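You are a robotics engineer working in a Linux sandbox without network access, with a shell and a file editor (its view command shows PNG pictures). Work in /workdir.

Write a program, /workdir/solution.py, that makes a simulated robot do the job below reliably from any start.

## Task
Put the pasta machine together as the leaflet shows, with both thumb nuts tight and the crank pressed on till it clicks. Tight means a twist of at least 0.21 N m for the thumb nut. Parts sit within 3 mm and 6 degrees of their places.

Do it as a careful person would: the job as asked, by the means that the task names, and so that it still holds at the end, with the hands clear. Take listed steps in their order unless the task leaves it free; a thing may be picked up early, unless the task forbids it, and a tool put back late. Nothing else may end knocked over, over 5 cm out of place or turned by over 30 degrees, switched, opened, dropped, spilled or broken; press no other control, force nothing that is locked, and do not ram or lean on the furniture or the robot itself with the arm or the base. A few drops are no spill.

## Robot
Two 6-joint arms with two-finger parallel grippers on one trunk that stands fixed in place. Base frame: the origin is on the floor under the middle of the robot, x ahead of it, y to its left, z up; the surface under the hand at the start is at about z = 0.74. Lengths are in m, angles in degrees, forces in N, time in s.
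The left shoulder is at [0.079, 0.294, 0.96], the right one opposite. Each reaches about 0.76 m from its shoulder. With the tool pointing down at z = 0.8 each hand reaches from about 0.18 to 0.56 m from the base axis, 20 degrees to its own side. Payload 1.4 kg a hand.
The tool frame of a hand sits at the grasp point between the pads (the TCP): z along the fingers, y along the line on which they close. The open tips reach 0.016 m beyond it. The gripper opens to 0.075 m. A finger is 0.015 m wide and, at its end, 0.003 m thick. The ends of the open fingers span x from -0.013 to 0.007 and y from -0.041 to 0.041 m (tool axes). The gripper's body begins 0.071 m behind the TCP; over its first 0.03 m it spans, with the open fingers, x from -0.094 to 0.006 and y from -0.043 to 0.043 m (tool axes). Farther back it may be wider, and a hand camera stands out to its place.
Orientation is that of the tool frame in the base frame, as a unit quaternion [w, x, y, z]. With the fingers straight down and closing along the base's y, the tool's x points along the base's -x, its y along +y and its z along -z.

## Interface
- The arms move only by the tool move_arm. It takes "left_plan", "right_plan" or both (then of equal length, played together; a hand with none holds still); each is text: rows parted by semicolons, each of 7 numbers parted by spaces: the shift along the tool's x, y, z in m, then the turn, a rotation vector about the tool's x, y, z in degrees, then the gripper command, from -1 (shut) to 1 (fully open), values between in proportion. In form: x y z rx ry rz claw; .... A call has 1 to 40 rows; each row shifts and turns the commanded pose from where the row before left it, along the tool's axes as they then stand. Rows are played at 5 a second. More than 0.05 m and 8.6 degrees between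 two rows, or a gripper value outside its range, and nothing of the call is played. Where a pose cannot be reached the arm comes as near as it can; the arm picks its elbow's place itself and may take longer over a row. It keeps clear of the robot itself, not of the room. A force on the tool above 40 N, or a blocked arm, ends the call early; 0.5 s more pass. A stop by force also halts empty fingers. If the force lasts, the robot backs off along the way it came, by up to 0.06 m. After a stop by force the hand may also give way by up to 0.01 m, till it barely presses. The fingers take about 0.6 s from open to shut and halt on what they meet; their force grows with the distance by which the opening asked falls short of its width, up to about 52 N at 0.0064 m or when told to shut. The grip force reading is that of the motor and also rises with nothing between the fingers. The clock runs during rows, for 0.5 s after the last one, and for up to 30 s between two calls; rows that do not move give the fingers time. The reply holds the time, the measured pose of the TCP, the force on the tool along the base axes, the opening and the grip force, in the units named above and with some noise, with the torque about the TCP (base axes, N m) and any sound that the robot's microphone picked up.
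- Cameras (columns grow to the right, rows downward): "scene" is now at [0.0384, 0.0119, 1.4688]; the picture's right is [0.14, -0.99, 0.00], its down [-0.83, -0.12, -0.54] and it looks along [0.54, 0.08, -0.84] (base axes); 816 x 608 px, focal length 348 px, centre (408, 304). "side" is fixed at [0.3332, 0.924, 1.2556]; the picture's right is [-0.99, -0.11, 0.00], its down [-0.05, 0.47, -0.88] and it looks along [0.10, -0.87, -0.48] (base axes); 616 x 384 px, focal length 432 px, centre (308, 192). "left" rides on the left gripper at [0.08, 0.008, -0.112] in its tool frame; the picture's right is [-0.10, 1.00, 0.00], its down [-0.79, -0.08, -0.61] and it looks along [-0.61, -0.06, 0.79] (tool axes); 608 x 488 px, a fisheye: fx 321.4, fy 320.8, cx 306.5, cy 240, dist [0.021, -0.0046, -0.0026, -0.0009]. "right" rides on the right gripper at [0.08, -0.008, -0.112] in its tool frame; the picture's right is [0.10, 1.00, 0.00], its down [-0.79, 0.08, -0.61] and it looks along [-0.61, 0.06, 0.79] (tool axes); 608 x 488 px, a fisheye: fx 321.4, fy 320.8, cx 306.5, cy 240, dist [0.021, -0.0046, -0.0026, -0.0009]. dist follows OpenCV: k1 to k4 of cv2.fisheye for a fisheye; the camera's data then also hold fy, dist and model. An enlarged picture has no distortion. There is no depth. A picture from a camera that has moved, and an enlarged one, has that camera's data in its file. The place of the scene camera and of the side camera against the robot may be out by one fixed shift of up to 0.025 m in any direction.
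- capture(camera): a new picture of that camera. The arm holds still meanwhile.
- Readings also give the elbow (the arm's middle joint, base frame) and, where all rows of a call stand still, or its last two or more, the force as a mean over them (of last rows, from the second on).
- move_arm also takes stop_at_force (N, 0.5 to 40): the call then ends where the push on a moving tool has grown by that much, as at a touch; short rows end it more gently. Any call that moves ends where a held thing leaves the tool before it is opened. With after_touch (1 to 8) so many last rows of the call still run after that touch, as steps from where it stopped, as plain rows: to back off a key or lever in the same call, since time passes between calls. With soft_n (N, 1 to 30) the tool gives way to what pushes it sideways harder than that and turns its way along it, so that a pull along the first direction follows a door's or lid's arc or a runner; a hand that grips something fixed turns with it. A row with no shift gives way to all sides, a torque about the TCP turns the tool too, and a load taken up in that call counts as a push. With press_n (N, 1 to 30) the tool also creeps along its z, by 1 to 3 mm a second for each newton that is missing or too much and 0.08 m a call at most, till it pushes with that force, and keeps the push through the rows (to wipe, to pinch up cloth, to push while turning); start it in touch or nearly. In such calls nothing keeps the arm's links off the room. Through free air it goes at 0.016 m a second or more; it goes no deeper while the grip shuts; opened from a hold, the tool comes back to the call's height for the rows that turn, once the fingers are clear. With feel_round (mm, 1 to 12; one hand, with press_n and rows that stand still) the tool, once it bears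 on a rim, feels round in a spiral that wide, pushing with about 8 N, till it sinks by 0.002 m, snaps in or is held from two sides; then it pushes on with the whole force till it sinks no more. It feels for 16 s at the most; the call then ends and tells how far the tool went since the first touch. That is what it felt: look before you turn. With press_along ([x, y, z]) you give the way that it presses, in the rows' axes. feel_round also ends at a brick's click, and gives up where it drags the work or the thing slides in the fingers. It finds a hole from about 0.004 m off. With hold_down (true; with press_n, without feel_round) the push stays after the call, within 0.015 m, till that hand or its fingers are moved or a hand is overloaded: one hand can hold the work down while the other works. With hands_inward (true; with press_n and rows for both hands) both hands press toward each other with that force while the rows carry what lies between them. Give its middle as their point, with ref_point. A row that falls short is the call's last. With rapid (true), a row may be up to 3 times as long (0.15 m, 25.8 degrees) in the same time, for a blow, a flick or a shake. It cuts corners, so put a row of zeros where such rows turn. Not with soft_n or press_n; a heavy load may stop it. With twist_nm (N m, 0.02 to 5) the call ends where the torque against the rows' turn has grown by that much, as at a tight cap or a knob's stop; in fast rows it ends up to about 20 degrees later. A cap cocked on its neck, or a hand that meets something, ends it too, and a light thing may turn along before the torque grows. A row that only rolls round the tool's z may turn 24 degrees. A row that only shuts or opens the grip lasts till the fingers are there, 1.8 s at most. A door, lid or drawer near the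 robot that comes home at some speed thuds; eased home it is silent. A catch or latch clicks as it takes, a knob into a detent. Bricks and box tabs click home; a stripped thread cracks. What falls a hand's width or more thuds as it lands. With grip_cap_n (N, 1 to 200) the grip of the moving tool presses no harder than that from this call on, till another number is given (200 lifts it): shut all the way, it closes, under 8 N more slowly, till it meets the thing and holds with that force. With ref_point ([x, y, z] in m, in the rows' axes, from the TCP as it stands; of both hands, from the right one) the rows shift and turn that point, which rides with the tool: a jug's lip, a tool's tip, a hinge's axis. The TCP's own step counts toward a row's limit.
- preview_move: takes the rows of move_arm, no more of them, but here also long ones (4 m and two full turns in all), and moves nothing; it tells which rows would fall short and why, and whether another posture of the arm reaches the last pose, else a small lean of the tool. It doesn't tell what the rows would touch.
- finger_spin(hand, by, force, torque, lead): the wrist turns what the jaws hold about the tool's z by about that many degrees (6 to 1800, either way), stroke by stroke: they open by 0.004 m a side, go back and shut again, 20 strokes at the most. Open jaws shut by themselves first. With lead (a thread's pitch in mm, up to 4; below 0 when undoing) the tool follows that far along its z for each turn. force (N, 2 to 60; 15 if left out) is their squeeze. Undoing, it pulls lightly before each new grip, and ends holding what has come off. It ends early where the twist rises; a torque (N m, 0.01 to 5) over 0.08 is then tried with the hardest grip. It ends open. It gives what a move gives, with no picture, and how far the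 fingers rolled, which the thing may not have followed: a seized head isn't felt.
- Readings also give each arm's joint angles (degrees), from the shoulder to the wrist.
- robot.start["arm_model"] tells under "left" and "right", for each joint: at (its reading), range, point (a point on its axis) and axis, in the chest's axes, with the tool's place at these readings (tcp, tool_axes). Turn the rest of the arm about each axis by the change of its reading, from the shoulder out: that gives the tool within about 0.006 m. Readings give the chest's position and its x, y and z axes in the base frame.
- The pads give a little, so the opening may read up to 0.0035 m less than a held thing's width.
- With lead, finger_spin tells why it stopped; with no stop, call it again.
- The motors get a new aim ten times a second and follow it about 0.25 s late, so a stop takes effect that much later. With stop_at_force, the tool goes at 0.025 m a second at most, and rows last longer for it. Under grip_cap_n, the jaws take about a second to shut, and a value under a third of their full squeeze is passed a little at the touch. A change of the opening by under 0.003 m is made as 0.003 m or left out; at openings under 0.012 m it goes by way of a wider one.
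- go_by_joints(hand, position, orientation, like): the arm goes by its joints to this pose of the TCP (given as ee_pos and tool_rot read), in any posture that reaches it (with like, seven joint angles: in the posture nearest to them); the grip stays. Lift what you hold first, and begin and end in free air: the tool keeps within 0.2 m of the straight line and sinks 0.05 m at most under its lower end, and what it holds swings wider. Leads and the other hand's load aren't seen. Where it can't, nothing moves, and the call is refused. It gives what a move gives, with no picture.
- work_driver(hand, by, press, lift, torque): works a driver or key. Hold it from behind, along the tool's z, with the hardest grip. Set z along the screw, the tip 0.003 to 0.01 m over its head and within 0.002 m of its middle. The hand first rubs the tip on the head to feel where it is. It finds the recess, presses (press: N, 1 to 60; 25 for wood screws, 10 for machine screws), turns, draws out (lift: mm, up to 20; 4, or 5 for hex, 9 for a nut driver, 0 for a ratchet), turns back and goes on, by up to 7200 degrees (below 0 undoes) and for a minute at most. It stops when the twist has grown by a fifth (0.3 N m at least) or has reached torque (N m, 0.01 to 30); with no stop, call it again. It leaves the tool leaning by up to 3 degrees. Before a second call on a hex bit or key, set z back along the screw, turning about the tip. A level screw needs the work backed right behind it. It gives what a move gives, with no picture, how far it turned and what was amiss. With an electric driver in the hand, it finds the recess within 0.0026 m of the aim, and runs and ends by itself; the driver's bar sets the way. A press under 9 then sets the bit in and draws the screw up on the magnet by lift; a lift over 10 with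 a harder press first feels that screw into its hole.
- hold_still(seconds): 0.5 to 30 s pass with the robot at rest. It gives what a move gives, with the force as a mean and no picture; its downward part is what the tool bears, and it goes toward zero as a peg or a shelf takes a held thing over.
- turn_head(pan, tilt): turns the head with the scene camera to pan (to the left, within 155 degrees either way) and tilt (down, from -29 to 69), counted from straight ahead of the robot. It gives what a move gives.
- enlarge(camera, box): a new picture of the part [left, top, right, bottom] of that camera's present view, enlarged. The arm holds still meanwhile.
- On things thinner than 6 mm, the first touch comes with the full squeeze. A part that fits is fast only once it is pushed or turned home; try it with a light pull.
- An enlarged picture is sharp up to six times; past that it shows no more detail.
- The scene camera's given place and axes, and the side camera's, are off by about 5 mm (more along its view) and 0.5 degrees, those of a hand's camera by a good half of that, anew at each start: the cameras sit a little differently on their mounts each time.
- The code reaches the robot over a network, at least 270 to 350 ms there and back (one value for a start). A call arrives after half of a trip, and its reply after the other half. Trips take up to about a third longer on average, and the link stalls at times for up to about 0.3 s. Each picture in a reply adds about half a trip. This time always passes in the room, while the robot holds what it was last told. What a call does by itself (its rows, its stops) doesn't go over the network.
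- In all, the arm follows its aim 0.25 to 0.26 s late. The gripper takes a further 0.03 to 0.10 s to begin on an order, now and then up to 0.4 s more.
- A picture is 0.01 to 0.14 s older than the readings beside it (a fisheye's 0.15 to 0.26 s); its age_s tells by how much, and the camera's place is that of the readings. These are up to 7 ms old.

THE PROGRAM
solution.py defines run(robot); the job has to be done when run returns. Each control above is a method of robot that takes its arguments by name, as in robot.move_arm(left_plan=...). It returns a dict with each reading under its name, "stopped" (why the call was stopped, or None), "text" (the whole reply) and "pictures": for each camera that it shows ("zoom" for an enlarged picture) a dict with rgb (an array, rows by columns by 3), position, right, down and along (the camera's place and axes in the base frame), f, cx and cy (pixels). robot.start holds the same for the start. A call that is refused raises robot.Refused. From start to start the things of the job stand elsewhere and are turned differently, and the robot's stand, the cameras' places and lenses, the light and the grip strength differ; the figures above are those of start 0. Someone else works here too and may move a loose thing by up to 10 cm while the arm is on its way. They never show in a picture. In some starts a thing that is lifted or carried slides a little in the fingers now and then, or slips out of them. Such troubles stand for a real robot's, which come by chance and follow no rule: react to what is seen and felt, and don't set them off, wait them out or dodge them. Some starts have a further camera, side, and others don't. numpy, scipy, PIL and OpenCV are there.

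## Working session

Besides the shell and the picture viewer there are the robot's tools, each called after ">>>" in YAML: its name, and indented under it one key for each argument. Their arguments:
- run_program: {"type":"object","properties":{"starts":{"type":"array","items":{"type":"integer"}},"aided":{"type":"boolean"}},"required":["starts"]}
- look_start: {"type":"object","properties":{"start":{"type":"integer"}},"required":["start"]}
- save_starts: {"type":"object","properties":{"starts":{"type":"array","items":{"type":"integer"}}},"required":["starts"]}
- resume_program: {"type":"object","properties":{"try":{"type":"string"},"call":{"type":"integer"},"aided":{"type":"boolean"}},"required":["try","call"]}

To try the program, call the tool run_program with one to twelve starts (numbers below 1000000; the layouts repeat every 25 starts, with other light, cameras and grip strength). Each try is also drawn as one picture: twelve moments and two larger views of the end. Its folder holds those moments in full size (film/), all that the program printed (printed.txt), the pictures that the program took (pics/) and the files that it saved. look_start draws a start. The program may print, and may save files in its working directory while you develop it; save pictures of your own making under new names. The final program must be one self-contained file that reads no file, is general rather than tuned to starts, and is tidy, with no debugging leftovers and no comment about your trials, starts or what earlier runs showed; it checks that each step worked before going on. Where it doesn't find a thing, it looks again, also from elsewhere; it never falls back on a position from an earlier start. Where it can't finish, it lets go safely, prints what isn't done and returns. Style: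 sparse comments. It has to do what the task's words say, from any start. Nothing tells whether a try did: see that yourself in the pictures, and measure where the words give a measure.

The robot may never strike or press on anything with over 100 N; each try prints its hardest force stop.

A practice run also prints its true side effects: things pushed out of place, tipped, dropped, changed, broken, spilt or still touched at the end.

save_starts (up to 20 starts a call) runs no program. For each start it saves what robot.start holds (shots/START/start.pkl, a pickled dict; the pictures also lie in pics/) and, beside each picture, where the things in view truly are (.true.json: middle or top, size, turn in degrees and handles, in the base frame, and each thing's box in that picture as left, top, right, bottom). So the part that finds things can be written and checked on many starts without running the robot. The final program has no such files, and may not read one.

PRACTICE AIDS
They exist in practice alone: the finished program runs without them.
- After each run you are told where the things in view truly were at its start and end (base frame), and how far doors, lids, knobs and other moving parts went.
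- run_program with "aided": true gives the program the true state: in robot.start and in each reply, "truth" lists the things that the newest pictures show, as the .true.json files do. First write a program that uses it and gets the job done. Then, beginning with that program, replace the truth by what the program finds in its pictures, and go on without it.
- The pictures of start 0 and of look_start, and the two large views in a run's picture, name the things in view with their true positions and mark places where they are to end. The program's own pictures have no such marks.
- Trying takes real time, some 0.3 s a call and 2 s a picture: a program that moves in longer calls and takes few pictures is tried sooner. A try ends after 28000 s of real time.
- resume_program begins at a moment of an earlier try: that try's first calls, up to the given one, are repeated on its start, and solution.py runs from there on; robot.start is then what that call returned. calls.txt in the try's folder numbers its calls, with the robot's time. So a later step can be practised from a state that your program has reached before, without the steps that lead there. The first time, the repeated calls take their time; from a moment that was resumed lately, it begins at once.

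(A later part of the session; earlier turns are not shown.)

```bash
cd /workdir; cat src/80_fit.py
```

```text
# ---------------------------------------------------------------- putting a part into its seat

def landmarks(arm, machine, F, place, others):
    """Points round a place in the machine, and the nearest of its edges that the hand's camera sees."""
    lens = arm.lens.placed(arm.camera_at(arm.q))
    points = outline(lens, machine, F, [(hand_shape(arm.opening), arm.pose), *others], step=8).points
    nearest = np.argsort(np.linalg.norm(points - place, axis=1))[:70]
    return apply(F, np.vstack([place + 0.025 * CUBE, points[nearest]]))


class Approach:
    """A held part on its way into a seat, with the frame as this hand's camera places it."""

    def __init__(self, job, arm, seat, option):
        self.job, self.arm, self.seat, self.frame = job, arm, seat, job.scene.frame
        self.tool, self.like, self.load = seat.options.tools[option], seat.options.parts[option], arm.load

    @property
    def place(self):
        return self.seat.kind.nearest(self.like, self.tool @ self.load.pose)

    def aim(self, distance, aside=np.zeros(3), yaw=0):
        """The tool pose that holds the part at a distance from its seat."""
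        turned = turn(self.seat.way, yaw, self.like[:3, 3])
        return self.frame @ shift(self.seat.way * distance + aside) @ turned @ self.place @ inv(self.load.pose)

    def offset(self):
        """How far the part is from its seat along the way in, and how far to the side."""
        away = (inv(self.frame) @ self.arm.pose @ self.load.pose)[:3, 3] - self.like[:3, 3]
        return away @ self.seat.way, away - (away @ self.seat.way) * self.seat.way

    def look(self, first=False):
        """Measures anew where the machine stands and how the part sits in the hand."""
        arm, part = self.arm, self.arm.load.part
        machine, others = self.job.scene.machine(self.frame)
        around = landmarks(arm, machine, self.frame, self.seat.back(self.seat.entry)[:3, 3], [part.body, *others])
        view, hand = arm.look(np.vstack([around, padded(part.kind.shape, arm.pose @ arm.load.pose, 5 * MM)]))
        self.job.study_load(arm, view, [(machine, self.frame), *others])
        self.load, doubt = arm.load, 1 + lean_of(arm.pose) / 20
        spread = np.r_[8, 8, doubt, [0.3 * doubt] * 2, 1.5] if first else doubt * np.array([0.5, 0.5, 0.3, 0.1, 0.1, 0.3])
        reach = 0.015 if first else 3 * MM
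        found = refine(view, machine, self.frame, spread, [hand, part.body, *others], reach, 1.2 * MM, 0.3 * first)
        seat = self.seat.pose[:3, 3]  #dev
        show("aim", view, [(machine, found.pose), part.body], [hand, *others], found.support, (apply(found.pose, seat) - apply(self.frame, seat)) / MM, np.degrees(logm(found.pose @ inv(self.frame))))  #dev
        if found.support > 0.25:
            self.frame = found.pose
        elif first:
            raise Trouble("the frame is not where it was")

    def line_up(self):
        job, arm, entry = self.job, self.arm, self.seat.entry
        job.travel(arm, job.backed(arm, self.aim(entry + 0.014), 0.025 * Z, arm.opening), 3 * MM)
        self.look(True)
        job.scene.set_frame(self.frame)
        arm.go(self.aim(entry + 0.014), 1.5 * MM)
        arm.go(self.aim(entry + 6 * MM), MM, 0.004, 2)
        note("hover", self.offset()[0] / MM, self.offset()[1] / MM, arm.sag)  #dev
        self.look()
        mark(job, "hover", approach=self)  #dev

    def advance(self, *legs, step=0.004, push=0):
        poses, path = [self.arm.pose, *(self.aim(*leg) for leg in legs)], []
        for start, end in zip(poses, poses[1:]):
            path += list(self.arm.straight(end, step, start))
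        force = (-push * self.frame[:3, :3] @ self.seat.way, self.load.pose[:3, 3])
        stopped = self.arm.follow(path, [[force]] * len(path))
        self.job.check_load(self.arm)
        if stopped:
            raise Trouble(f"the {self.arm.name} arm was stopped: {stopped}")
        return self.offset()

    def shove(self, level, aside):
        """Bears on the part a little harder, and rocks it."""
        round_about = [aside + 3 * MM * unit(spiral(i, self.seat.way)) for i in range(1, 5)]
        return self.advance(*((level - 3 * MM, side) for side in (*round_about, aside)), step=0.008, push=3)

    def feed(self, level):
        """Pushes the part in gently; where it is caught, shoves it, or lifts it and tries a little to the side."""
        stroke, misses, lag, home = 8 * MM, 0, np.zeros(3), 1.2 * self.seat.stop + 2.2 * MM
        for _ in range(19):
            aside, yaw = 0.62 * MM * spiral(misses, self.seat.way), 0.3 * np.sqrt(misses) * np.sin(1.7 * misses)
            goal, lifts = max(level - stroke, -5 * MM), [(level + 5 * MM, aside + lag, yaw)] * (stroke < 0.01)
            level, landed = self.advance(*lifts, (goal, aside + lag, yaw))
            note("peck", misses, goal / MM, "->", level / MM, aside / MM, landed / MM, np.degrees(logm(inv(self.frame) @ self.arm.pose @ self.arm.load.pose @ inv(self.place))))  #dev
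            caught = level > goal + 3.5 * MM
            if level < home + 2 * MM or (caught and misses % 2):
                before, (level, beside) = level, self.shove(level, landed)
                note("shove", level / MM, beside / MM)  #dev
                if level < before - 4 * MM:
                    caught, lag = False, beside - aside
            if level < home or (caught and misses % 4 == 3):
                near = level < home  #dev
                self.look()
                level = self.offset()[0]
                note("home?" if near else "level", level / MM, self.offset()[1] / MM)  #dev
                if level < home + 0.6 * MM:
                    return
            stroke, misses = 7 * MM if caught else 0.018, misses + caught
            lag = lag + 0.4 * caught * np.clip(aside - landed, -1.5 * MM, 1.5 * MM)
        raise Trouble(f"the {self.seat.label} does not go in")

    def thread(self):
        """Sets a nut on its stud and turns it a little, until a light pull no longer lifts it."""
        above = self.seat.entry + 4 * MM
        start, end = max(((12, -12), (24, 0), (0, -24), (4, -4)), key=lambda yaws: min(3, *self.arm.solve(
            np.array([self.aim(above, yaw=yaw) for yaw in yaws]))[1]))
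        for misses in range(12):
            aside = 0.8 * MM * spiral(misses)
            down = self.advance((above, aside, start), (MM, aside, start), (MM, aside, end), step=0.003)[0]
            up = self.advance((down + 9 * MM, aside, end))[0]
            note("thread", misses, down / MM, up / MM, self.offset()[1] / MM)  #dev
            if up < down + 3.5 * MM and down < self.seat.entry - 2 * MM:
                return
            if misses % 3 == 2:
                self.look()
        raise Trouble(f"the {self.seat.label} does not take")

    def insert(self, begun):
        """Feeds the part in, if need be a second time; a part that slips out here may still be in its seat."""
        for last in (False, True):
            if last or not begun:
                self.line_up()
            try:
                if self.seat.kind.name == "nut":
                    return self.thread()
                return self.feed(min(self.offset()[0], self.seat.entry + MM))
            except Trouble:
                if not self.arm.load:
                    self.job.scene.parts.append(self.load.part)
                    return
                self.advance((self.seat.entry + 0.014, self.offset()[1]))
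                if last:
                    raise


class Fitter(Handler):
    def mount(self, arm, seat, option):
        """Puts the held part into its seat, lets go and looks; if it is not home, takes it once more."""
        approach, part, clicks = Approach(self, arm, seat, option), arm.load.part, self.link.clicks
        for again in (False, True):
            approach.insert(again)
            load, arm.load, crank = approach.load, None, seat.kind.name == "crank"
            arm.follow([arm.q])
            part.seat, seat.part = seat.pose if crank else approach.place, part
            seat.fast = not seat.stop or (crank and self.link.clicks > clicks)
            self.scene.set_frame(approach.frame)
            self.let_go(arm, 0.04 if crank else load.width + FREE_GAP + MM)
            G, M = self.confirm(arm, seat)
            if again or seat.stop or seat.holds(M, part.seat):
                return
            note("AGAIN", seat.label)  #dev
            self.grasp(arm, part, G @ M @ inv(load.pose), load.width + 2 * MM)
            part.seat, seat.part, seat.fast = None, None, False
            arm.load, approach.frame = load, G

    def confirm(self, arm, seat):
        """Inspects a fitted part, if need be from farther off; a seat that is plainly empty counts as empty again."""
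        expected = seat.stop * (not seat.fast)
        for back in (0, 0.04):
            if back:
                self.withdraw(arm, -back * arm.pose[:3, 2])
            G, M, support = self.inspect(arm, seat, expected)
            if support > 0.33:
                return G, M
        if support < 0.22:
            self.scene.parts.remove(seat.part)
            seat.part, seat.fast = None, False
            raise Trouble(f"the {seat.label} is not in its seat")
        return G, seat.part.seat

    def inspect(self, arm, seat, expected=0.0):
        """The frame's pose and a fitted part's pose in it by the hand's camera, and their support (NaN if hidden)."""
        part, shape, F = seat.part, seat.kind.shape, self.scene.frame
        machine, others = self.scene.machine(F, part)
        crank = seat.kind.name == "crank"
        places, play = shift(seat.way * expected) @ part.seat @ spin(0, np.arange(0, 360, 30 if crank else 360)), 1 + crank
        around = landmarks(arm, machine, F, seat.pose[:3, 3], [(shape, F @ places[0]), *others])
        view, hand = arm.look(np.vstack([around, *(padded(shape, F @ place, 5 * MM) for place in places)]))
        spread = (3, 3, play ** 2 / 2, 0.2, 0.2, 1)
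        G = refine(view, machine, F, spread, [hand, (shape, F @ places[0]), *others], 5 * MM * play, 1.2 * MM).pose
        others, fits = [hand, (machine, G), *self.scene.machine(G, part)[1]], []
        for place in places:
            fits.append(refine(view, shape, G @ place, play * np.r_[1.5, 1.5, 2.5, 3, 3, 3], others, 6 * MM * play, MM, 0.4))
            if fits[-1].support > 0.35:
                break
        found = max(fits, key=lambda found: found.support)
        M = seat.kind.nearest(inv(G) @ found.pose, part.seat)
        show("seated", view, [(shape, found.pose), (machine, G)], [hand, *others[2:]], seat.label, found.support, (M - part.seat)[:3, 3] / MM, np.degrees(logm(M @ inv(part.seat))), in_view(view, shape, G @ places[0], [], others))  #dev
        return G, M, found.support if in_view(view, shape, G @ places[0], [], others) > 0.2 else np.nan

    def stroke_for(self, seat):
        """The arm, and the tool poses in the frame, for the longest stroke that turns a nut clockwise."""
        scene, best = self.scene, (0, None, None)
        points = scene.points(apply(scene.frame, seat.pose[:3, 3]), seat.part)
        for G, width, _ in grips_at((0, 0, 11.5), Y, 27, np.arange(-45, 46, 7.5), {10: 0}):
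            G = shift(max(3.5 * MM - extremes(G[None], width)[0, :8, 2].min(), 0) * Z) @ G
            tools = seat.pose @ spin(2, np.arange(0, -360, -7.5)) @ G
            free = clearance(scene.frame @ tools, width, width + 0.016, points) > 2 * MM
            for arm in self.arms:
                ok = np.tile(free & (arm.solve(scene.frame @ tools)[1] > 4), 2)
                for good, run in itertools.groupby(range(len(ok)), ok.__getitem__):
                    run = np.array(list(run)) % len(tools)
                    worth = good * min(len(run), 27) * (1 - lean_of(G) / 90) / (1 + norm(arm.pose[:3, 3] - seat.part.middle))
                    if worth > best[0] and len(run) > 2:
                        best = (worth, arm, tools[run[max(len(run) - 27, 0) // 2:][:27]])
        if best[1] is None:
            raise Trouble(f"no hand can turn the {seat.label}")
        return best[1:]

    def tighten(self, seat):
        """Runs a nut down stroke by stroke, until the wrist's give shows about 0.45 N m or the fingers slip."""
        arm, tools = self.stroke_for(seat)
        wide, middle = 0.043, len(tools) // 2
        note("stroke", arm.name, len(tools) * 7.5, lean_of(tools[0]))  #dev
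        arm.set_opening(wide)
        self.travel(arm, self.backed(arm, self.scene.frame @ tools[middle], 0.04 * Z, wide), 3 * MM)
        G, M, support = self.inspect(arm, seat, 3 * MM)
        centre = np.clip((M - seat.pose)[:3, 3], -MM, MM) * (X + Y) * (support > 0.35)
        path = arm.joints(G @ shift(centre) @ tools)
        arm.go(arm.tool_at(path[middle]), step=0.012)
        at, turned, strained, torque, peak = middle, 0, 0, 0.0, 0.0
        while turned < 2900 and strained < 150 and peak < 0.45:
            arm.run(path[at::-1], 1.5 * MM, 2)
            arm.grip(0)
            if not 0.022 < arm.opening < 0.030:
                self.let_go(arm, wide)
                raise Trouble(f"the {seat.label} was not gripped")
            at = 0
            while at < len(path) - 1 and strained < 150 and peak < 0.45:
                steps = path[at + 1:at + (3 if torque > 0.15 else 6)]
                arm.follow(steps)
                at, turned, torque = at + len(steps), turned + 7.5 * len(steps), arm.twist() / -tools[0, 2, 2]
                note("turn", turned, torque, arm.opening / MM, arm.value("ft_torque")[2], (arm.pose - arm.tool_at(path[at]))[:3, 3] / MM)  #dev
                if turned > 900 or torque > 0.3:
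                    peak, strained = max(peak, torque), strained + 7.5 * len(steps) * bool(strained or torque > 0.22)
            arm.grip(wide)
        self.let_go(arm, wide)
        _, M, support = self.inspect(arm, seat)
        note("tightened", turned, strained, peak)  #dev
        if peak < 0.3 or (support > 0.35 and (M - seat.pose)[2, 3] > 3.8 * MM):
            raise Trouble(f"the {seat.label} is not tight")
        seat.fast = True

    def poke(self, pokes, arm, others=()):
        """The cost of the arm's best way to push, and its tool pose in the frame."""
        scene, F = self.scene, self.scene.frame
        tools, costs = F @ pokes.tools, pokes.costs(arm, F[None])[0]
        around = gather([*scene.fixtures, *(part.body for part in scene.loose()), *others], F[:3, 3], 0, 0.6, scene.cloth)
        few = np.argsort(costs + scene.shunned(tools))[:min(np.isfinite(costs).sum(), 60)]
        for rank, i in enumerate(few):
            bodies = arm.bodies(arm.solve(tools[i])[0])[1:]
            room = min(shape.distance(apply(inv(M), around)).min() for shape, M in bodies)
            if room > (0.04 if others else 0.012):
                return costs[i] + rank / 20, pokes.tools[i]
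        return np.inf, None

    def brace(self, arm, other):
        """Holds the machine down with the shut fingers, if they can get at it beside the other arm."""
        tool = self.poke(BRACES, arm, other.bodies())[1]
        if tool is None:
            return False
        T = self.scene.frame @ tool
        arm.set_opening(0)
        self.move(arm, self.backed(arm, T, 0.03 * Z, 0), 2 * MM, other.bodies())
        arm.touch(T, -Z, 6 * MM)
        q = arm.q
        for share in (0.5, 1):
            stopped = arm.bear(q, share * BRACES.force)
            note("brace", arm.name, share, stopped, (arm.pose - T)[:3, 3] / MM, arm.value("ft_force"))  #dev
        return True

    def ease(self, arm, away):
        arm.follow(np.linspace(arm.command - arm.sag, arm.q, 5)[1:])
        self.withdraw(arm, 0.035 * away)

    def press(self, seat):
        """Pushes the crank on with the finger tips, ever harder, until it clicks."""
        scene, clicks = self.scene, self.link.clicks
        ways = [self.poke(PRESSES, arm) for arm in self.arms]
        side = int(np.argmin([cost for cost, _ in ways]))
        arm, other, tool = self.arms[side], self.arms[1 - side], ways[side][1]
        if tool is None:
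            raise Trouble("no hand can press the crank on")
        scene.failures.append(scene.frame @ tool)
        arm.claw = 1.0
        self.travel(arm, self.backed(arm, scene.frame @ shift(seat.stop * X) @ tool, 0.04 * scene.frame[:3, 0], 0), 3 * MM)
        G = self.confirm(arm, seat)[0]
        out, braced = G[:3, 0], False
        T = shift(out * seat.stop) @ G @ tool
        arm.grip(0)
        arm.go(shift(0.012 * out) @ T, 1.5 * MM, 0.012)
        arm.touch(T, -out, 6 * MM)
        try:
            braced, q = self.brace(other, arm), arm.q
            for force in range(6, 46, 3):
                stopped = arm.bear(q, -force * out)
                moved = (arm.pose - T)[:3, 3] @ G[:3, :3]
                note("press", force, stopped, moved / MM, self.link.clicks, arm.value("ft_force") @ G[:3, :3], (arm.command - arm.read))  #dev
                if self.link.clicks > clicks or stopped or norm(moved[1:]) > 9 * MM or moved[0] < -0.025:
                    break
        finally:
            self.ease(arm, out)
            if braced:
                self.ease(other, Z)
        arm.grip(FULL_GAP)
        _, M, support = self.inspect(arm, seat)
        if self.link.clicks == clicks and not (support > 0.35 and (M - seat.pose)[0, 3] < 2.5 * MM):
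            raise Trouble("the crank has not clicked")
        seat.fast = True
```

```bash
cd /workdir; cat src/20_vision.py | sed -n 60,284p
```

```text
        left, top = np.clip(pixel - half, 0, np.array(self.image.shape[1::-1]) - 32).astype(int)
        right, bottom = np.maximum(pixel + half, 32).astype(int)
        view.image = self.image[top:bottom, left:right].copy()
        view.centre, view.cache = self.centre - (left, top), {}
        return view

    def scale(self, point):
        return self.focal[0] / max(norm(point - self.pose[:3, 3]), 0.08)

    def bend(self, t):
        return t * np.polyval([*self.dist[::-1], 1], t * t)

    def project(self, points):
        if self.dist is None:
            return points[:, :2] / np.maximum(points[:, 2:], 1e-4) * self.focal + self.centre
        r = np.hypot(points[:, 0], points[:, 1]) + 1e-12
        t = np.minimum(np.arctan2(r, points[:, 2]), 1.4)
        return points[:, :2] * (self.bend(t) / r)[:, None] * self.focal + self.centre

    def pixels(self, points):
        return self.project((np.atleast_2d(points) - self.pose[:3, 3]) @ self.pose[:3, :3])

    def rays(self, pixels):
        p = (np.atleast_2d(pixels) - self.centre) / self.focal
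        if self.dist is None:
            return unit(np.c_[p, np.ones(len(p))]) @ self.pose[:3, :3].T
        grid = np.linspace(0, 1.4, 400)
        t = np.interp(np.hypot(p[:, 0], p[:, 1]), self.bend(grid), grid)
        return np.c_[unit(p) * np.sin(t)[:, None], np.cos(t)] @ self.pose[:3, :3].T

    def on_plane(self, pixels, z):
        rays = self.rays(pixels)
        return self.pose[:3, 3] + rays * ((z - self.pose[2, 3]) / np.minimum(rays[:, 2:], -0.01))

    def shows(self, pixels, margin=3):
        ok = np.all((pixels > margin) & (pixels < np.array(self.image.shape[1::-1]) - 1 - margin), axis=-1)
        return ok & (np.linalg.norm((pixels - self.centre) / self.focal, axis=-1) < (9 if self.dist is None else 1.03))

    def colours(self, pixels):
        maps = pixels.reshape(len(pixels), -1, 2).astype(np.float32)
        found = cv2.remap(self.image, maps, None, cv2.INTER_LINEAR, borderMode=cv2.BORDER_REPLICATE)
        return found.reshape(*pixels.shape[:-1], 3)

    def like(self, material):
        if material not in self.cache:
            self.cache[material] = likeness(self.image / self.white, material, self.glare)
        return self.cache[material]

    def ridges(self):
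        """How much of an edge there is near each pixel, for eight directions of its normal."""
        if "ridges" not in self.cache:
            gx, gy = (cv2.Sobel(self.image, cv2.CV_32F, a, 1 - a, scale=0.25) for a in (1, 0))
            xx, yy, xy = ((a * b).sum(2) for a, b in ((gx, gx), (gy, gy), (gx, gy)))
            layers = []
            for phi in np.arange(8) * np.pi / 4:
                lead = np.maximum((xx - yy) * np.float32(np.cos(phi)) + xy * np.float32(2 * np.sin(phi)), 0)
                layer = (lead / (xx + yy + 1e-3)) ** 2 * lead / (lead + np.float32((4 * self.noise) ** 2))
                layers.append((layer + cv2.dilate(layer, np.ones((3, 3), np.uint8))) / 2)
            self.cache["ridges"] = np.array(layers)
        return self.cache["ridges"]


def trace(bodies, eye, rays):
    """What rays meet first among bodies, each given as (shape, pose)."""
    depth, normal = np.full(len(rays), np.inf), np.zeros_like(rays)
    material, owner = np.full(len(rays), OTHER), np.full(len(rays), -1)
    for index, (shape, M) in enumerate(bodies):
        t, n, m = shape.cast(apply(inv(M), eye), rays @ M[:3, :3])
        nearer = t < depth
        depth[nearer], normal[nearer], material[nearer], owner[nearer] = t[nearer], n[nearer], m[nearer], index
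    return depth, normal, material, owner


Outline = namedtuple("Outline", "points pixels normals materials weights")


def outline(view, shape, M, others=(), step=5):
    """The visible edges of a shape at pose M, with the material on either side of each."""
    eye, scale = view.pose[:3, 3], view.scale(apply(M, shape.middle))
    points, tangents = shape.edges(apply(inv(M), eye), np.clip(step / scale, shape.size / 70, shape.size / 12))
    seen = apply(M, points)
    pixels = view.pixels(seen)
    along = view.pixels(apply(M, points + 1e-4 * tangents)) - pixels
    length = np.linalg.norm(along, axis=1) / (1e-4 * scale)
    keep = view.shows(pixels) & (length > 0.2)
    points, pixels, distance = points[keep], pixels[keep], np.linalg.norm(seen[keep] - eye, axis=1)
    normals = unit(along[keep] @ [[0, 1], [-1, 0]])
    reach = normals * ((0.6 * MM + shape.size / 300) * view.focal[0] / distance)[:, None]
    found = trace([(shape, M), *others], eye, view.rays(np.vstack([pixels - reach, pixels + reach])))
    depth, normal, material, owner = (a.reshape(2, len(points), *a.shape[1:]) for a in found)
    behind = np.minimum(depth - distance, 1)
    own = (owner == 0) & (np.abs(behind) < 7 * MM)
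    contrast = material[0] != material[1]
    crease = (np.abs((normal[0] * normal[1]).sum(1)) < 0.8) | (np.abs(behind[0] - behind[1]) > 7 * MM)
    weights = np.minimum(length[keep], 1) * np.where(contrast, 1, np.where(material[0] == BLACK, 0.15 + 0.25 * view.glare, 0.5))
    keep = own.any(0) & (own | (behind > -2 * MM)).all(0) & (contrast | crease)
    return Outline(points[keep], pixels[keep], normals[keep], material.T[keep], weights[keep])


# ---------------------------------------------------------------- fitting shapes to pictures

def peaks(profiles):
    a, b, c = profiles[:, :-2], profiles[:, 1:-1], profiles[:, 2:]
    peak = (b > a) & (b >= c)
    return peak, np.where(peak, 0.5 * (a - c) / np.minimum(a - 2 * b + c, -1e-6), 0)


def sides(line):
    """For each telling material, the outline points that border it, and on which side it lies."""
    for material in COLOURED:
        sign = np.diff((line.materials == material).astype(int), axis=1)[:, 0]
        rows = np.flatnonzero(sign * (line.materials.min(1) == material))
        if len(rows):
            yield material, rows, sign[rows]


def edge_candidates(view, line, reach):
    """Offsets along each outline point's normal at which an edge lies, and how well each suits."""
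    steps = np.arange(-reach - 3, reach + 4)
    pixels = line.pixels[:, None] + steps[None, :, None] * line.normals[:, None]
    aside = 1.5 * (line.normals @ [[0, -1], [1, 0]])[:, None]
    left, middle, right = (view.colours(pixels + k * aside) for k in (-1, 0, 1))
    colours = (left + middle + right) / 3
    slope = np.linalg.norm(colours[:, 3:-1] - colours[:, 1:-3], axis=2)
    across = np.linalg.norm(right - left, axis=2)[:, 3:-3] / 1.5
    peak, offsets = peaks(slope)
    power = slope[:, 1:-1] ** 2
    faintest = 3 * view.noise * np.clip(colours[:, 3:-3].mean(2) / 90, 0.45, 1)
    suits = peak * power / (power + faintest ** 2) * (power / (power + across ** 2 + 1e-6)) ** 2
    for material, rows, sign in sides(line):
        like = likeness(colours[rows] / view.white, material)
        rise = sign[:, None] * (like[:, 4:] + like[:, 3:-1] - like[:, 1:-3] - like[:, :-4]) / 2
        peak, finer = peaks(rise)
        rise = rise[:, 1:-1]
        untinted = 0.7 if view.glare and material in SHINY else 0.35
        plain, tinted = suits[rows] * np.clip(untinted + 0.9 * rise, 0.1, 1), 0.7 * peak * np.maximum(rise, 0) ** 2
        tinted *= cv2.dilate(plain, np.ones((1, 5), np.uint8)) < 0.6
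        suits[rows], offsets[rows] = np.maximum(plain, tinted), np.where(tinted > plain, finer, offsets[rows])
    return steps[3:-3] + offsets, suits


def nudged(M, middle, step):
    centre, R = apply(M, middle), expm(step[3:])
    return pose(R, centre + step[:3] - R @ centre) @ M


Fit = namedtuple("Fit", "pose support evidence information")


def fit(view, shape, M, spread, others=(), blur=2 * MM, finest=0.2 * MM, anchor=None):
    """Draws a shape onto the picture's edges; spread (3 x mm, 3 x degrees) says how far it may lie from anchor."""
    anchor = M if anchor is None else anchor
    prior = np.diag((np.array(spread) * ([MM] * 3 + [np.pi / 180] * 3)) ** -2.0)
    scale = view.scale(apply(M, shape.middle))
    finest = max(finest, shape.roughness, 0.9 / scale)
    stages = np.geomspace(max(blur, finest), finest, 2 + int(1.5 * np.log2(max(blur / finest, 1))))
    for width in stages:
        level = max(0, int(np.log2(width * scale / 1.2)))
        small, sigma = view.halved(level), width * scale / 2 ** level
        line = outline(small, shape, M, others)
        if len(line.points) < 8:
            return Fit(M, 0.0, 0.0, prior * 0)
        offsets, suits = edge_candidates(small, line, int(3 * sigma) + 2)
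        J = np.stack([((small.pixels(apply(nudged(M, shape.middle, 1e-5 * e), line.points)) - line.pixels)
                       * line.normals).sum(1) / 1e-5 for e in np.eye(6)], 1)
        away = np.r_[apply(M, shape.middle) - apply(anchor, shape.middle), logm(M @ inv(anchor))]
        step = np.zeros(6)
        for _ in range(6):
            shares = suits * np.exp(-0.5 * ((offsets - (J @ step)[:, None]) / sigma) ** 2)
            total = shares.sum(1)
            weights = 0.3 * line.weights * total / (total + 0.15) / sigma ** 2
            information = J.T @ (J * weights[:, None])
            aims = (shares * offsets).sum(1) / (total + 1e-9)
            step = np.linalg.solve(information + prior, J.T @ (weights * aims) - prior @ away)
        M = nudged(M, shape.middle, step)
    support = float(np.average(shares.max(1), weights=line.weights))
    return Fit(M, support, (support - 0.25) * np.sqrt(line.weights.sum()), information)


def slide(view, shape, M, reach, others=(), grain=None):
    """The best place for a shape within reach of M, by shifts in the picture alone, and its score."""
    centre = apply(M, shape.middle)
    small = view.halved(int(round(np.log2((grain or min(shape.size / 45, shape.girth / 12)) * view.scale(centre)))))
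    line = outline(small, shape, M, others, step=2.5)
    if len(line.points) < 8:
        return M, 0.0
    n = int(reach * small.scale(centre)) + 1
    moves = np.mgrid[-n:n + 1, -n:n + 1].reshape(2, -1).T
    moves = moves[np.hypot(*moves.T) <= n]
    height, width = small.image.shape[:2]

    def under(layer, pixels, first=0):
        x, y = np.round(pixels).astype(np.int32).T
        index = (first * height + y) * width + x
        return layer.take(index[None] + (moves[:, 1] * width + moves[:, 0])[:, None], mode="clip")

    bins = np.round(np.arctan2(line.normals[:, 1], line.normals[:, 0]) * 8 / np.pi).astype(np.int32) % 8
    suits = under(small.ridges(), line.pixels, bins)
    for material, rows, sign in sides(line):
        inward = 1.4 * sign[:, None] * line.normals[rows]
        rise = np.subtract(*(under(small.like(material), line.pixels[rows] + k * inward) for k in (1, -1)))
        suits[:, rows] = np.maximum(suits[:, rows] * np.clip(0.35 + 0.9 * rise, 0.1, 1), 0.8 * rise)
    scores = suits @ line.weights / line.weights.sum()
    ray = small.rays(small.pixels(centre) + moves[scores.argmax()])[0]
    eye = view.pose[:3, 3]
    return shift(eye + ray * norm(centre - eye) - centre) @ M, float(scores.max())


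def refine(view, shape, M, spread, others=(), reach=8 * MM, blur=1.5 * MM, enough=0.0):
    """Fits a shape from where it is expected and from nearby; until the support is enough, from more starts."""
    random, scale = np.random.default_rng(1), np.array(spread) * ([MM] * 3 + [np.pi / 180] * 3)

    def worth(found):
        away = np.r_[apply(found.pose, shape.middle) - apply(M, shape.middle), logm(found.pose @ inv(M))]
        return found.evidence - 0.03 * min(norm(away / scale), 7) ** 2

    starts = (M, slide(view, shape, M, reach, others)[0])
    best = max((fit(view, shape, start, spread, others, blur, anchor=M) for start in starts), key=worth)
    for i in range(36):
        if best.support >= enough:
            break
        start = nudged((M, best.pose)[i % 2], shape.middle, scale * random.normal(size=6))
        start = slide(view, shape, start, reach, others)[0]
        best = max(best, fit(view, shape, start, spread, others, 2 * blur, anchor=M), key=worth)
    return best
```

```bash
cd /workdir; cat src/75_hands.py; cat dev/t_held.py
```

```text
# ---------------------------------------------------------------- taking, laying down, and sliding the frame

Load = namedtuple("Load", "part pose width grip origin")


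def padded(shape, M, margin):
    return apply(M, shape.corners + margin * np.sign(shape.corners - shape.middle))


def in_view(view, shape, M, near, others):
    """How much of a shape's outline, as the bodies near it leave it, is not hidden by the others too."""
    return len(outline(view, shape, M, near + others).points) / max(len(outline(view, shape, M, near).points), 1)


def spiral(number, normal=Z):
    """Points of an even spiral in the plane through y across a normal."""
    return np.sqrt(number) * (np.cross(normal, Y) * np.cos(2.4 * number) + Y * np.sin(2.4 * number))


class Handler(Mover):
    def neighbours(self, part, radius=0.16):
        return [(shape, M) for shape, M in self.scene.bodies(part)
                if shape.bound.distance(apply(inv(M), [part.middle]))[0] < radius]

    def spot(self, arm, part):
        """Looks at a loose part from the hand, corrects its pose, and tells whether it was there."""
        kind, shape, scene = part.kind, part.kind.shape, self.scene
        view, hand = arm.look(padded(shape, part.pose, 0.012))
        others = [hand, *self.neighbours(part)]
        self.balance(arm, view, [part.body, *others])
        found = refine(view, shape, part.pose, (12, 12, 2, 6, 6, 8), others, 0.018, enough=0.55)
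        merit, M = merit_of(view, shape, found, others), found.pose
        pixel = view.pixels(apply(M, shape.middle))[0]
        for enough, tilt, slanted, margin in ((0.7, 8, False, 0.07), (0.5, 15, True, 0.12)):
            if merit < enough:
                rival, N = identify(view, kind, pixel, scene.floor, others, tilt, slanted)
                merit, M = (rival, N) if rival > merit + margin else (merit, M)
        show("spot", view, [(shape, M)], others, kind.name, merit, found.support, (apply(M, shape.middle) - part.middle) / MM, gap(kind.nearest(M, part.pose), part.pose)[1])  #dev
        if merit < kind.least or (merit < 0.45 and mistaken(view, kind, merit, M, scene.floor, others)):
            return False
        part.pose, part.merit = scene.settled(kind, kind.nearest(M, part.pose), view.pose[:3, 3]), merit
        return True

    def take(self, arm, part, grip, T):
        """Looks at a part, takes it by the grip of this number near the tool pose T, and lifts it."""
        width = GRIPS[part.kind.name].widths[grip]
        arm.claw = 1.0
        self.travel(arm, self.backed(arm, T, -STAND_OFF * T[:3, 2], width + TAKE_GAP), 4 * MM)
        if not self.spot(arm, part):
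            self.scene.phantoms.append((part.kind, part.middle))
            raise Trouble(f"the {part.kind.name} is not where it was seen")
        options = takings(self.scene, [arm], part)
        apart = np.linalg.norm((options.tools - T)[:, :3, :3], axis=(1, 2))
        costs = np.where((options.index == grip) & (apart < 0.6), options.rated[0] + 4 * apart, np.inf)
        if not np.isfinite(costs.min(initial=np.inf)) or gap(options.tools[costs.argmin()], T)[0] > 0.02:
            raise Trouble(f"the {part.kind.name} lies otherwise than planned for")
        T, like = options.tools[costs.argmin()], options.parts[costs.argmin()]
        openings = np.minimum(width + TAKE_GAP + np.arange(0, 15, 2) * MM, FULL_GAP)
        tools, skin = np.array([T] * len(openings)), apply(part.pose, part.kind.shape.skin(2 * MM))
        rooms = [clearance(tools, openings, openings, points) for points in (skin, self.scene.points(part.middle, part))]
        arm.set_opening(openings[np.argmax(np.minimum(np.min(rooms, 0), 6 * MM))])
        arm.go(T @ shift(-0.022 * Z), 1.5 * MM)
        self.grasp(arm, part, T, width)
        part.pose, tool = like, arm.pose
        held = self.squared(inv(tool) @ like, inv(GRIPS[part.kind.name].tools[grip]))
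        arm.load = Load(part, held, arm.opening, grip, like)
        self.withdraw(arm, LIFT * Z, 4 * MM)
        note("lifted", arm.opening / MM, arm.sag, arm.value("ft_force"))  #dev
        self.study_load(arm, first=True)
        M, skin = tool @ arm.load.pose, part.kind.shape.skin()
        arm.load = arm.load._replace(origin=shift(Z * (apply(like, skin)[:, 2].min() - apply(M, skin)[:, 2].min())) @ M)

    def grasp(self, arm, part, T, width):
        arm.go(T, 1.2 * MM, 0.008)
        note("at grip", untwist(inv(T) @ arm.pose)[:3] / MM, arm.sag)  #dev
        arm.grip(0)
        note("gripped", arm.opening / MM, width / MM, untwist(inv(T) @ arm.pose)[:3] / MM)  #dev
        if not -5 * MM < arm.opening - width < 2.5 * MM:
            self.let_go(arm, width + TAKE_GAP)
            raise Trouble(f"the {part.kind.name} was not gripped")

    @staticmethod
    def squared(held, planned):
        """A part's pose in the hand, once the fingers have turned and centred it."""
        M = swing(held[:3, :3] @ planned[1, :3], Y) @ held
        return shift(-apply(M, inv(planned)[:3, 3])[1] * Y) @ M

    def check_load(self, arm):
        part = arm.load.part
        if arm.opening < arm.load.width - 3.5 * MM:
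            arm.load = None
            self.scene.parts.remove(part)
            raise Trouble(f"the {part.kind.name} has slipped out of the hand")
        part.pose = arm.pose @ arm.load.pose

    def study_load(self, arm, view=None, bodies=(), first=False):
        """Measures how the part sits in the hand; its distance counts for less where it is partly hidden."""
        self.check_load(arm)
        part, held = arm.load[:2]
        shape, hand = part.kind.shape, [(hand_shape(arm.opening), UPRIGHT)]
        view = view or arm.look(padded(shape, arm.pose @ held, 5 * MM))[0]
        view, others = view.placed(inv(arm.pose) @ view.pose), [(other, inv(arm.pose) @ M) for other, M in bodies]
        found = refine(view, shape, held, (3, 1, 3, 2, 6, 2), hand + others, 6 * MM, MM, enough=0.55)
        M, middle, share = part.kind.nearest(found.pose, held), apply(held, shape.middle), in_view(view, shape, held, hand, others)
        change, ray = apply(M, shape.middle) - middle, unit(middle - view.pose[:3, 3])
        trust = 1 if first else share ** 2 if norm(np.cross(change, ray)) > 1.5 * MM else share ** 4 / 2
        show("held", view, [(shape, found.pose)], hand + others, part.kind.name, found.support, change / MM, np.degrees(logm(M @ inv(held))), share, trust)  #dev
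        if found.support > 0.25:
            arm.load = arm.load._replace(pose=shift((min(trust, 1) - 1) * (change @ ray) * ray) @ M)
        self.check_load(arm)

    def let_go(self, arm, opening, back=0.045):
        """Opens the hand and draws it back."""
        if arm.load:
            arm.load.part.pose = arm.pose @ arm.load.pose
        arm.load = None
        arm.grip(opening)
        self.withdraw(arm, -back * arm.pose[:3, 2])

    def lay(self, arm, M):
        """Lays the held part down at the pose M, or a little beside it if it comes to rest too high there."""
        part = arm.load.part
        self.travel(arm, self.backed(arm, M @ inv(arm.load.pose), LIFT * Z, arm.opening))
        self.study_load(arm)
        for misses in range(8):
            N = shift(1.6 * MM * spiral(misses)) @ M
            T = N @ inv(arm.load.pose)
            arm.go(shift(8 * MM * Z) @ T, 1.5 * MM, 0.012)
            arm.touch(T, -Z, 4 * MM)
            self.check_load(arm)
            note("laid", misses, (arm.pose - T)[:3, 3] / MM)  #dev
            if (arm.pose - T)[2, 3] < (3 if part.kind.round else 5) * MM:
                self.let_go(arm, arm.load.width + TAKE_GAP, STAND_OFF)
                part.pose = N
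                return
        self.withdraw(arm, LIFT * Z)
        raise Trouble(f"the {part.kind.name} does not come to rest")

    def put_back(self, arm):
        """Lays the held part down where it was taken from; if that fails, chooses a bare spot for the next try."""
        self.check_load(arm)
        part, _, _, grip, origin = arm.load
        try:
            self.lay(arm, origin)
        except Trouble:
            holds = np.full((len(self.arms), len(GRIPS[part.kind.name].costs)), np.inf)
            holds[self.arms.index(arm), grip] = 0
            leg = leg_aside(self.scene, self.arms, part, holds, holds, [origin[:3, 3]]) if arm.load else None
            if leg and np.isfinite(leg.cost):
                arm.load = arm.load._replace(origin=leg.depot.parts[leg.depot.best(leg.hold)])
            raise

    def set_down(self, arm):
        """Lowers the held part until it rests on something, and lets go."""
        T = arm.pose
        while T[2, 3] > TABLE_Z and (arm.pose - T)[2, 3] < 5 * MM and arm.solve(shift(-0.01 * Z) @ T)[1] > 1:
            T = shift(-0.01 * Z) @ T
            arm.follow(arm.joints([T]))
        self.let_go(arm, arm.load.width + TAKE_GAP)

    def check_frame(self, arm, reach=0.02):
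        """Corrects the frame's pose by a picture from the hand."""
        view, hand = arm.look(padded(FRAME, self.scene.frame, 0))
        found = self.sight(arm, view, hand, reach)
        show("frame", view, [(FRAME, found.pose)], [hand], found.support, gap(found.pose, self.scene.frame))  #dev
        if found.support < 0.3:
            raise Trouble("the frame is not where it was")
        self.scene.set_frame(found.pose)

    def pull(self, arm, hold, poses):
        """Grips a side plate and slides the frame through some poses."""
        scene = self.scene
        arm.claw = 1.0
        T = scene.frame @ hold
        self.travel(arm, self.backed(arm, T, 0.085 * Z, 0.034))
        self.check_frame(arm)
        T = scene.frame @ hold
        arm.set_opening(0.034)
        arm.go(shift(0.04 * Z) @ T, 3 * MM)
        arm.go(T, 2 * MM)
        arm.grip(0)
        try:
            if not 7 * MM < arm.opening < 15 * MM:
                raise Trouble("the frame was not gripped")
            self.drag(arm, poses, np.array([-np.sign(hold[0, 3]) * FRAME.hi[0], 0, 0]))
        finally:
            arm.follow([arm.q] * 2)
            arm.grip(0.034)
            self.withdraw(arm, 0.07 * Z)
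        self.locate_frame()

    def drag(self, arm, poses, heel):
        """Takes most of the weight off the gripped side, so that the frame slides on its far edge, the heel."""
        scene, held = self.scene, inv(arm.pose) @ self.scene.frame
        poses = [blend(poses[max(i - 1, 0)], poses[i + 1], 0.5) for i in range(1, len(poses) - 1)] + [poses[-1]]
        lift, pull, done, still = 11.0, 5.0, 0, 0
        for _ in range(2 * len(poses) + 6):
            chunk, before = np.array(poses[done:done + 3]), scene.frame
            moves = np.diff([apply(M, heel) for M in (before, *chunk)], axis=0)
            forces = [[(lift * Z, np.zeros(3)), (pull * move / max(norm(move), 0.01), apply(held, heel))] for move in moves]
            stopped = arm.follow(arm.joints(chunk @ inv(held)), forces)
            yaw = turn(Z, heading(arm.pose[:3, 1]) - heading(inv(held)[:3, 1]))
            scene.set_frame(shift(arm.pose[:3, 3]) @ yaw @ shift(-inv(held)[:3, 3]))
            rise = arm.pose[2, 3] - TABLE_Z - inv(held)[2, 3]
            lag = (apply(chunk[-1], heel) - apply(scene.frame, heel)) @ unit(moves[-1])
            distance, degrees = gap(scene.frame, chunk[-1])
            note("pulled", done, len(poses), distance / MM, degrees, rise / MM, lag / MM, lift, pull, arm.opening / MM, arm.value("ft_force"), stopped)  #dev
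            still = still + 1 if norm(apply(before, heel) - apply(scene.frame, heel)) < MM else 0
            if stopped or distance > 0.07 or still > 4:
                break
            lift = np.clip(lift + np.clip((3 * MM - rise) * 300, -2, 1), 5, 14)
            pull = np.clip(pull + 100 * lag, 2, 9)
            if done + 3 >= len(poses) and distance < 0.012 and degrees < 5:
                return
            done = min(done + (3 if distance < 0.025 and degrees < 15 else 2 if distance < 0.04 else 0), len(poses) - 1)
        if gap(scene.frame, poses[-1])[0] > 0.02:
            raise Trouble("the frame sticks")
from lib import *
import re
np.set_printoptions(precision=1,suppress=True,linewidth=170)
cases=[]
for d in sorted(glob.glob('/workdir/runs/039_*')):
    prev=None
    for l in open(d+'/log.txt'):
        w=l.split()
        if len(w)>1 and w[1]=='lifted': prev='first'
        if w[1:3]==['SEE','held']:
            n=int(w[0]); name=re.match(r'.*SEE held ([a-z ]+) ',l).group(1); g=re.findall(r'\[([^\]]*)\]',l); ch,rot=(np.array(x.split(),float) for x in g)
            if prev!='first' and (norm(ch)>1.5 or norm(rot)>2.5): cases.append((d,n,name,prev,ch,rot))
            prev=n
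pickle.dump(cases,open('/tmp/cases.pkl','wb'))
def total(view,shape,f,others): return f.evidence and (f.evidence/(f.support-.25))**2
for d,n,name,prev,ch,rot in cases:
    v,r=seen(d,n,'held'); sh,M=r['items'][0]; k=KINDS[name]
    mid=apply(M,sh.middle)-ch*MM; P=seen(d,prev,'held')[1]['items'][0][1]
    R=expm(-np.radians(rot))@k.nearest(M,P)[:3,:3]; held=pose(R,mid-R@sh.middle)
    a=fit(v,sh,held,(.4,.4,.4,.7,.7,.7),r['others'],.4*MM); b=fit(v,sh,M,(.4,.4,.4,.7,.7,.7),r['others'],.4*MM)
    Wa,Wb=total(v,sh,a,0),total(v,sh,b,0)
    print(d[-2:],n,name[:6],ch,rot,f'stay {a.support:.2f} W{Wa:.0f} sum{a.support*Wa:.0f} | moved {b.support:.2f} W{Wb:.0f} sum{b.support*Wb:.0f}')
```

```bash
cd /workdir; cat src/90_job.py; cat src/60_grips.py
```

```text
# ---------------------------------------------------------------- the job

class Job(Fitter):
    def __init__(self, robot):
        super().__init__(robot)
        self.steps, self.surveyed, self.placed = rated_steps(), False, False

    def open_seats(self):
        return [[seat for seat in step if not seat.fast] for step in self.steps if not all(seat.fast for seat in step)]

    def empty_seats(self):
        return [seat for step in self.steps for seat in step if seat.part is None]

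    def place_frame(self):
        """Slides the frame to where the hands can best reach the seats that are still empty."""
        for _ in range(6):
            slides = Slides(self.scene, self.arms)
            leg = next(slides.legs(slides.best(self.empty_seats())), None)
            if leg is None:
                break
            self.pull(*leg)
            mark(self, "pulled")  #dev
        self.placed = True

    def goal(self, seat, part):
        """The ways to hold a part before its seat, with regard to what stands round the frame."""
        scene = self.scene
        options, away = seat.options.moved(scene.frame), scene.frame[:3, :3] @ seat.run_up
        around = [*scene.fixtures, *(other.body for other in scene.loose() if other is not part)]
        points = gather(around, apply(scene.frame, seat.pose[:3, 3]), 0, 0.27, scene.cloth)
        room = np.minimum(*(clearance(shift(k * away) @ options.tools, options.widths, options.widths, points) for k in (0, 1)))
        options.costs = options.costs + room_costs(room, 8 * MM) + scene.shunned(options.tools)
        return options.rate(self.arms, away)

    def carry(self, part, start, leg, seat=None, goal=None):
        arm, tool = self.arms[leg.hold[0]], start.tools[start.best(leg.hold)]
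        try:
            self.take(arm, part, leg.hold[1], tool)
            mark(self, "taken")  #dev
            onward = leg.depot or goal
            option = onward.best(leg.hold)
            tool = onward.tools[option]
            self.lay(arm, onward.parts[option]) if leg.depot else self.mount(arm, seat, option)
        except Trouble:
            self.scene.failures.append(tool)
            raise
        mark(self, "laid" if leg.depot else seat.label)  #dev

    def advance(self, seats):
        """Takes a part for one of these seats, and fits it or lays it down on its way there."""
        scene, plans = self.scene, []
        for part in scene.loose():
            goals = [(seat, self.goal(seat, part)) for seat in seats if seat.kind is part.kind]
            start = takings(scene, self.arms, part) if goals else None
            plans += [((start.holds + goal.holds).min(), part, start, seat, goal) for seat, goal in goals]
        plans.sort(key=lambda plan: plan[0])
        for _, part, start, seat, goal in plans:
            if np.isfinite(start.holds.min() + goal.holds.min()):
                leg = first_leg(scene, self.arms, part, start.holds, goal.holds)
                note("plan", seat.label, part.middle, leg.cost, leg.hold, leg.depot is not None)  #dev
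                if np.isfinite(leg.cost):
                    return self.carry(part, start, leg, seat, goal)
        for _, part, start, seat, goal in plans:
            if not np.isfinite(start.holds.min()) and self.clear_round(part):
                return
        unseen = [seat.kind for seat in seats if not scene.loose(seat.kind)]
        if unseen:
            return self.hunt(unseen[0])
        self.placed = False
        raise Trouble(f"no way to fit the {seats[0].label}")

    def clear_round(self, part):
        """Lays another part aside that keeps the hands from this one."""
        scene = self.scene
        for other in sorted(scene.loose(), key=lambda other: norm(other.middle - part.middle))[1:5]:
            without = copy.copy(scene)
            without.parts = [p for p in scene.parts if p is not other]
            if np.isfinite(takings(without, self.arms, part).holds.min()):
                start = takings(scene, self.arms, other)
                goal = np.min([self.goal(seat, other).holds for seat in self.empty_seats() if seat.kind is other.kind], 0)
                leg = leg_aside(scene, self.arms, other, start.holds, goal, [part.middle])
                note("aside", other.kind.name, leg.cost, leg.hold)  #dev
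                if np.isfinite(leg.cost):
                    self.carry(other, start, leg)
                    return True
        return False

    def proceed(self):
        """Does the next thing that the state of the job asks for."""
        seats = self.open_seats()[0]
        slack = [seat for seat in seats if seat.part]
        for arm in self.arms:
            if arm.load:
                return self.put_back(arm)
        if not self.surveyed:
            self.survey()
            self.surveyed = True
        for arm in self.arms:
            if not arm.calibrated:
                self.calibrate(arm)
                mark(self, "calibrated")  #dev
        if not self.placed:
            self.place_frame()
        elif not slack:
            self.advance(seats)
        elif slack[0].kind.name == "nut":
            self.tighten(slack[0])
            mark(self, "tightened")  #dev
        else:
            self.press(slack[0])

    def assemble(self):
        setbacks, left = 0, None
        while self.open_seats() and setbacks < 12:
            try:
                self.proceed()
            except Exception as trouble:
                print(f"Setback: {trouble}.")
                note("SETBACK", trouble if isinstance(trouble, Trouble) else __import__("traceback").format_exc())  #dev
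                setbacks, self.surveyed = setbacks + 1, False
            if left != sum(map(len, self.open_seats())):
                setbacks, left = 0, sum(map(len, self.open_seats()))

    def retire(self):
        """Lays down what is held and takes the hands away."""
        for arm in self.arms:
            for action in (self.put_back, self.put_back, self.set_down, self.park):
                try:
                    if arm.load or action == self.park:
                        action(arm)
                except Exception as trouble:
                    print(f"Setback: {trouble}.")


def run(robot):
    job = Job(robot)
    job.assemble()
    job.retire()
    undone = [seat.label for seat in itertools.chain(*job.open_seats())]
    print("Not done: " + ", ".join(undone) + "." if undone else "The pasta machine is assembled.")
# ---------------------------------------------------------------- ways to hold a part, and its seats

TAKE_GAP, FREE_GAP = 10 * MM, 6 * MM


def grips_at(point, closing, width, leans, depths, cost=0.0, both=False, aside=0, down=-Z):
    """Tool poses round a point (mm) that come from above, leaning about the line on which they close."""
    for y, lean, (depth, extra) in itertools.product((closing, -closing)[:1 + both], leans, depths.items()):
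        z = turn(y, lean)[:3, :3] @ down
        R = np.c_[np.cross(y, z), y, z]
        yield pose(R, (np.array(point) - R @ (aside, 0, depth)) * MM), width * MM, cost + extra


def grip_options(name):
    leans, round_leans = range(-45, 46, 15), range(0, 360, 15)
    if "roller" in name:
        return [grips_at((s, 0, 0), Y, 30.4, leans, {6: 0, 11: 0.4}, (s / 20) ** 2, name == "drive roller")
                for s in range(-32, 33, 8)]
    if name == "gear":
        return [grips_at((0, 0, 0), Y, 31, range(-90, 91, 15), {11: 0, 8: 0.3}, aside=aside, cost=cost)
                for aside, cost in ((2, 0), (-1, 0.5))]
    if name == "block":
        depths = {9: 0, 12: 0.2, 14: 0.8}
        return [grips_at((0, 0, 6), Y, 22, round_leans, depths), grips_at((0, 0, 5), X, 19, round_leans, depths, 0.5)]
    if name == "keeper":
        return [grips_at((0, s, 4), X, 27, leans, {11: 0, 13: 0.5}, abs(s) / 30) for s in range(-36, 37, 12)]
    if name == "nut":
        return [grips_at((0, 0, 10.8), Y, 27, round_leans, {10: 0, 13: 0.5})]
    if name == "feed table":
        return [grips_at((s, 0, 6), Y, 48.2, leans, {10: 0, 13: 0.5}, abs(s) / 30) for s in range(-40, 41, 20)]
    if name == "guard":
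        return [*(grips_at((9, 0, 133), closing, width, range(-60, 61, 15), {8: 0, 11: 0.5}, both=True)
                  for closing, width in ((Y, 13.4), (X, 17))),
                *(grips_at((-13, y, 3), Z, 6, range(-30, 31, 15), {8: 2}, abs(y) / 30, True, down=X) for y in (-52, -22, 0, 22, 52)),
                *(grips_at((15, 60.6 * s, z), Y, 4, range(-45, 46, 15), {10: 4}, abs(z - 60) / 30, True, down=-X)
                  for s in SIDES for z in (20, 60, 95))]
    return [((turn(X, side, np.array([0, 0, -THROW * MM])) @ G, width, cost)
             for side in (-90, 90) for G, width, cost in grips_at((s, 0, -THROW), Y, 21.4, leans, {8: 0}, abs(s - 42) / 10, True))
            for s in (36, 42, 48)]


class Grips:
    """All grips of a kind, as tool poses in the part's axes."""

    def __init__(self, kind):
        tools, widths, costs = map(np.array, zip(*itertools.chain(*grip_options(kind.name))))
        free = clearance(tools, widths + 3 * MM, widths + TAKE_GAP, kind.shape.skin(2 * MM)) > 0.5 * MM
        self.tools, self.widths, self.costs = tools[free], widths[free], costs[free]


GRIPS = {name: Grips(KINDS[name]) for name in PARTS}


class Seat:
    """A place in the frame. The part comes from the direction way, first can touch at the distance entry,
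    and at the distance stop goes on only by turning or pressing."""

    def __init__(self, name, label, place, way, entry, stop=0.0):
        self.kind, self.label, self.pose = KINDS[name], label, shift(np.array(place) * MM)
        self.way, self.entry, self.stop = way, entry * MM, stop * MM
        self.run_up, self.part, self.fast = way * (self.entry + 0.014) + 6 * MM * Z, None, False
        self.turns = spin(0, np.arange(0, 360, 15)) if name == "crank" else self.kind.turns

    def back(self, distance):
        return shift(self.way * distance) @ self.pose

    def holds(self, M, place):
        """Whether a part that is seen at M has gone home to its place."""
        away = apply(M, self.kind.shape.corners) - apply(place, self.kind.shape.corners)
        proud = away @ self.way
        return proud.mean() + proud.max() < 5 * MM and norm(np.cross(away.mean(0), self.way)) < 4.5 * MM


def leaflet_steps():
    """The seats in the leaflet's order; within a step the order is free."""
    slots, plates = list(zip(("front", "back"), SLOTS)), list(zip(("gear side", "crank side"), PLATES))
    steps = []
    for level, z, names in (("lower", LOW_AXLE, ("grooved roller", "drive roller")),
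                            ("upper", HIGH_AXLE, ("grooved roller", "smooth roller"))):
        steps.append([Seat(name, f"{level} {slot} roller", (15, y, z), Z, PLATE_TOP + 15.2 - z)
                      for name, (slot, y) in zip(names, slots)])
        steps.append([Seat("gear", f"{level} {slot} gear", (-64.7, y, z), -X, 18) for slot, y in slots])
    return steps + [
        [Seat("block", f"{slot} {side} block", (x, y, 134), Z, 15) for side, x in plates for slot, y in slots],
        [Seat("keeper", f"{side} keeper", (x, MID_Y, 146), Z, 20) for side, x in plates],
        [Seat("nut", f"{side} nut", (x, MID_Y, 155.6), Z, 10, 6) for side, x in plates],
        [Seat("feed table", "feed table", (15, 78, 82), Z, 10), Seat("guard", "guard", (-91.8, MID_Y, 12), Z, 12.8)],
        [Seat("crank", "crank", (99, SLOTS[1], LOW_AXLE), X, 19.5, 7.5)]]
```

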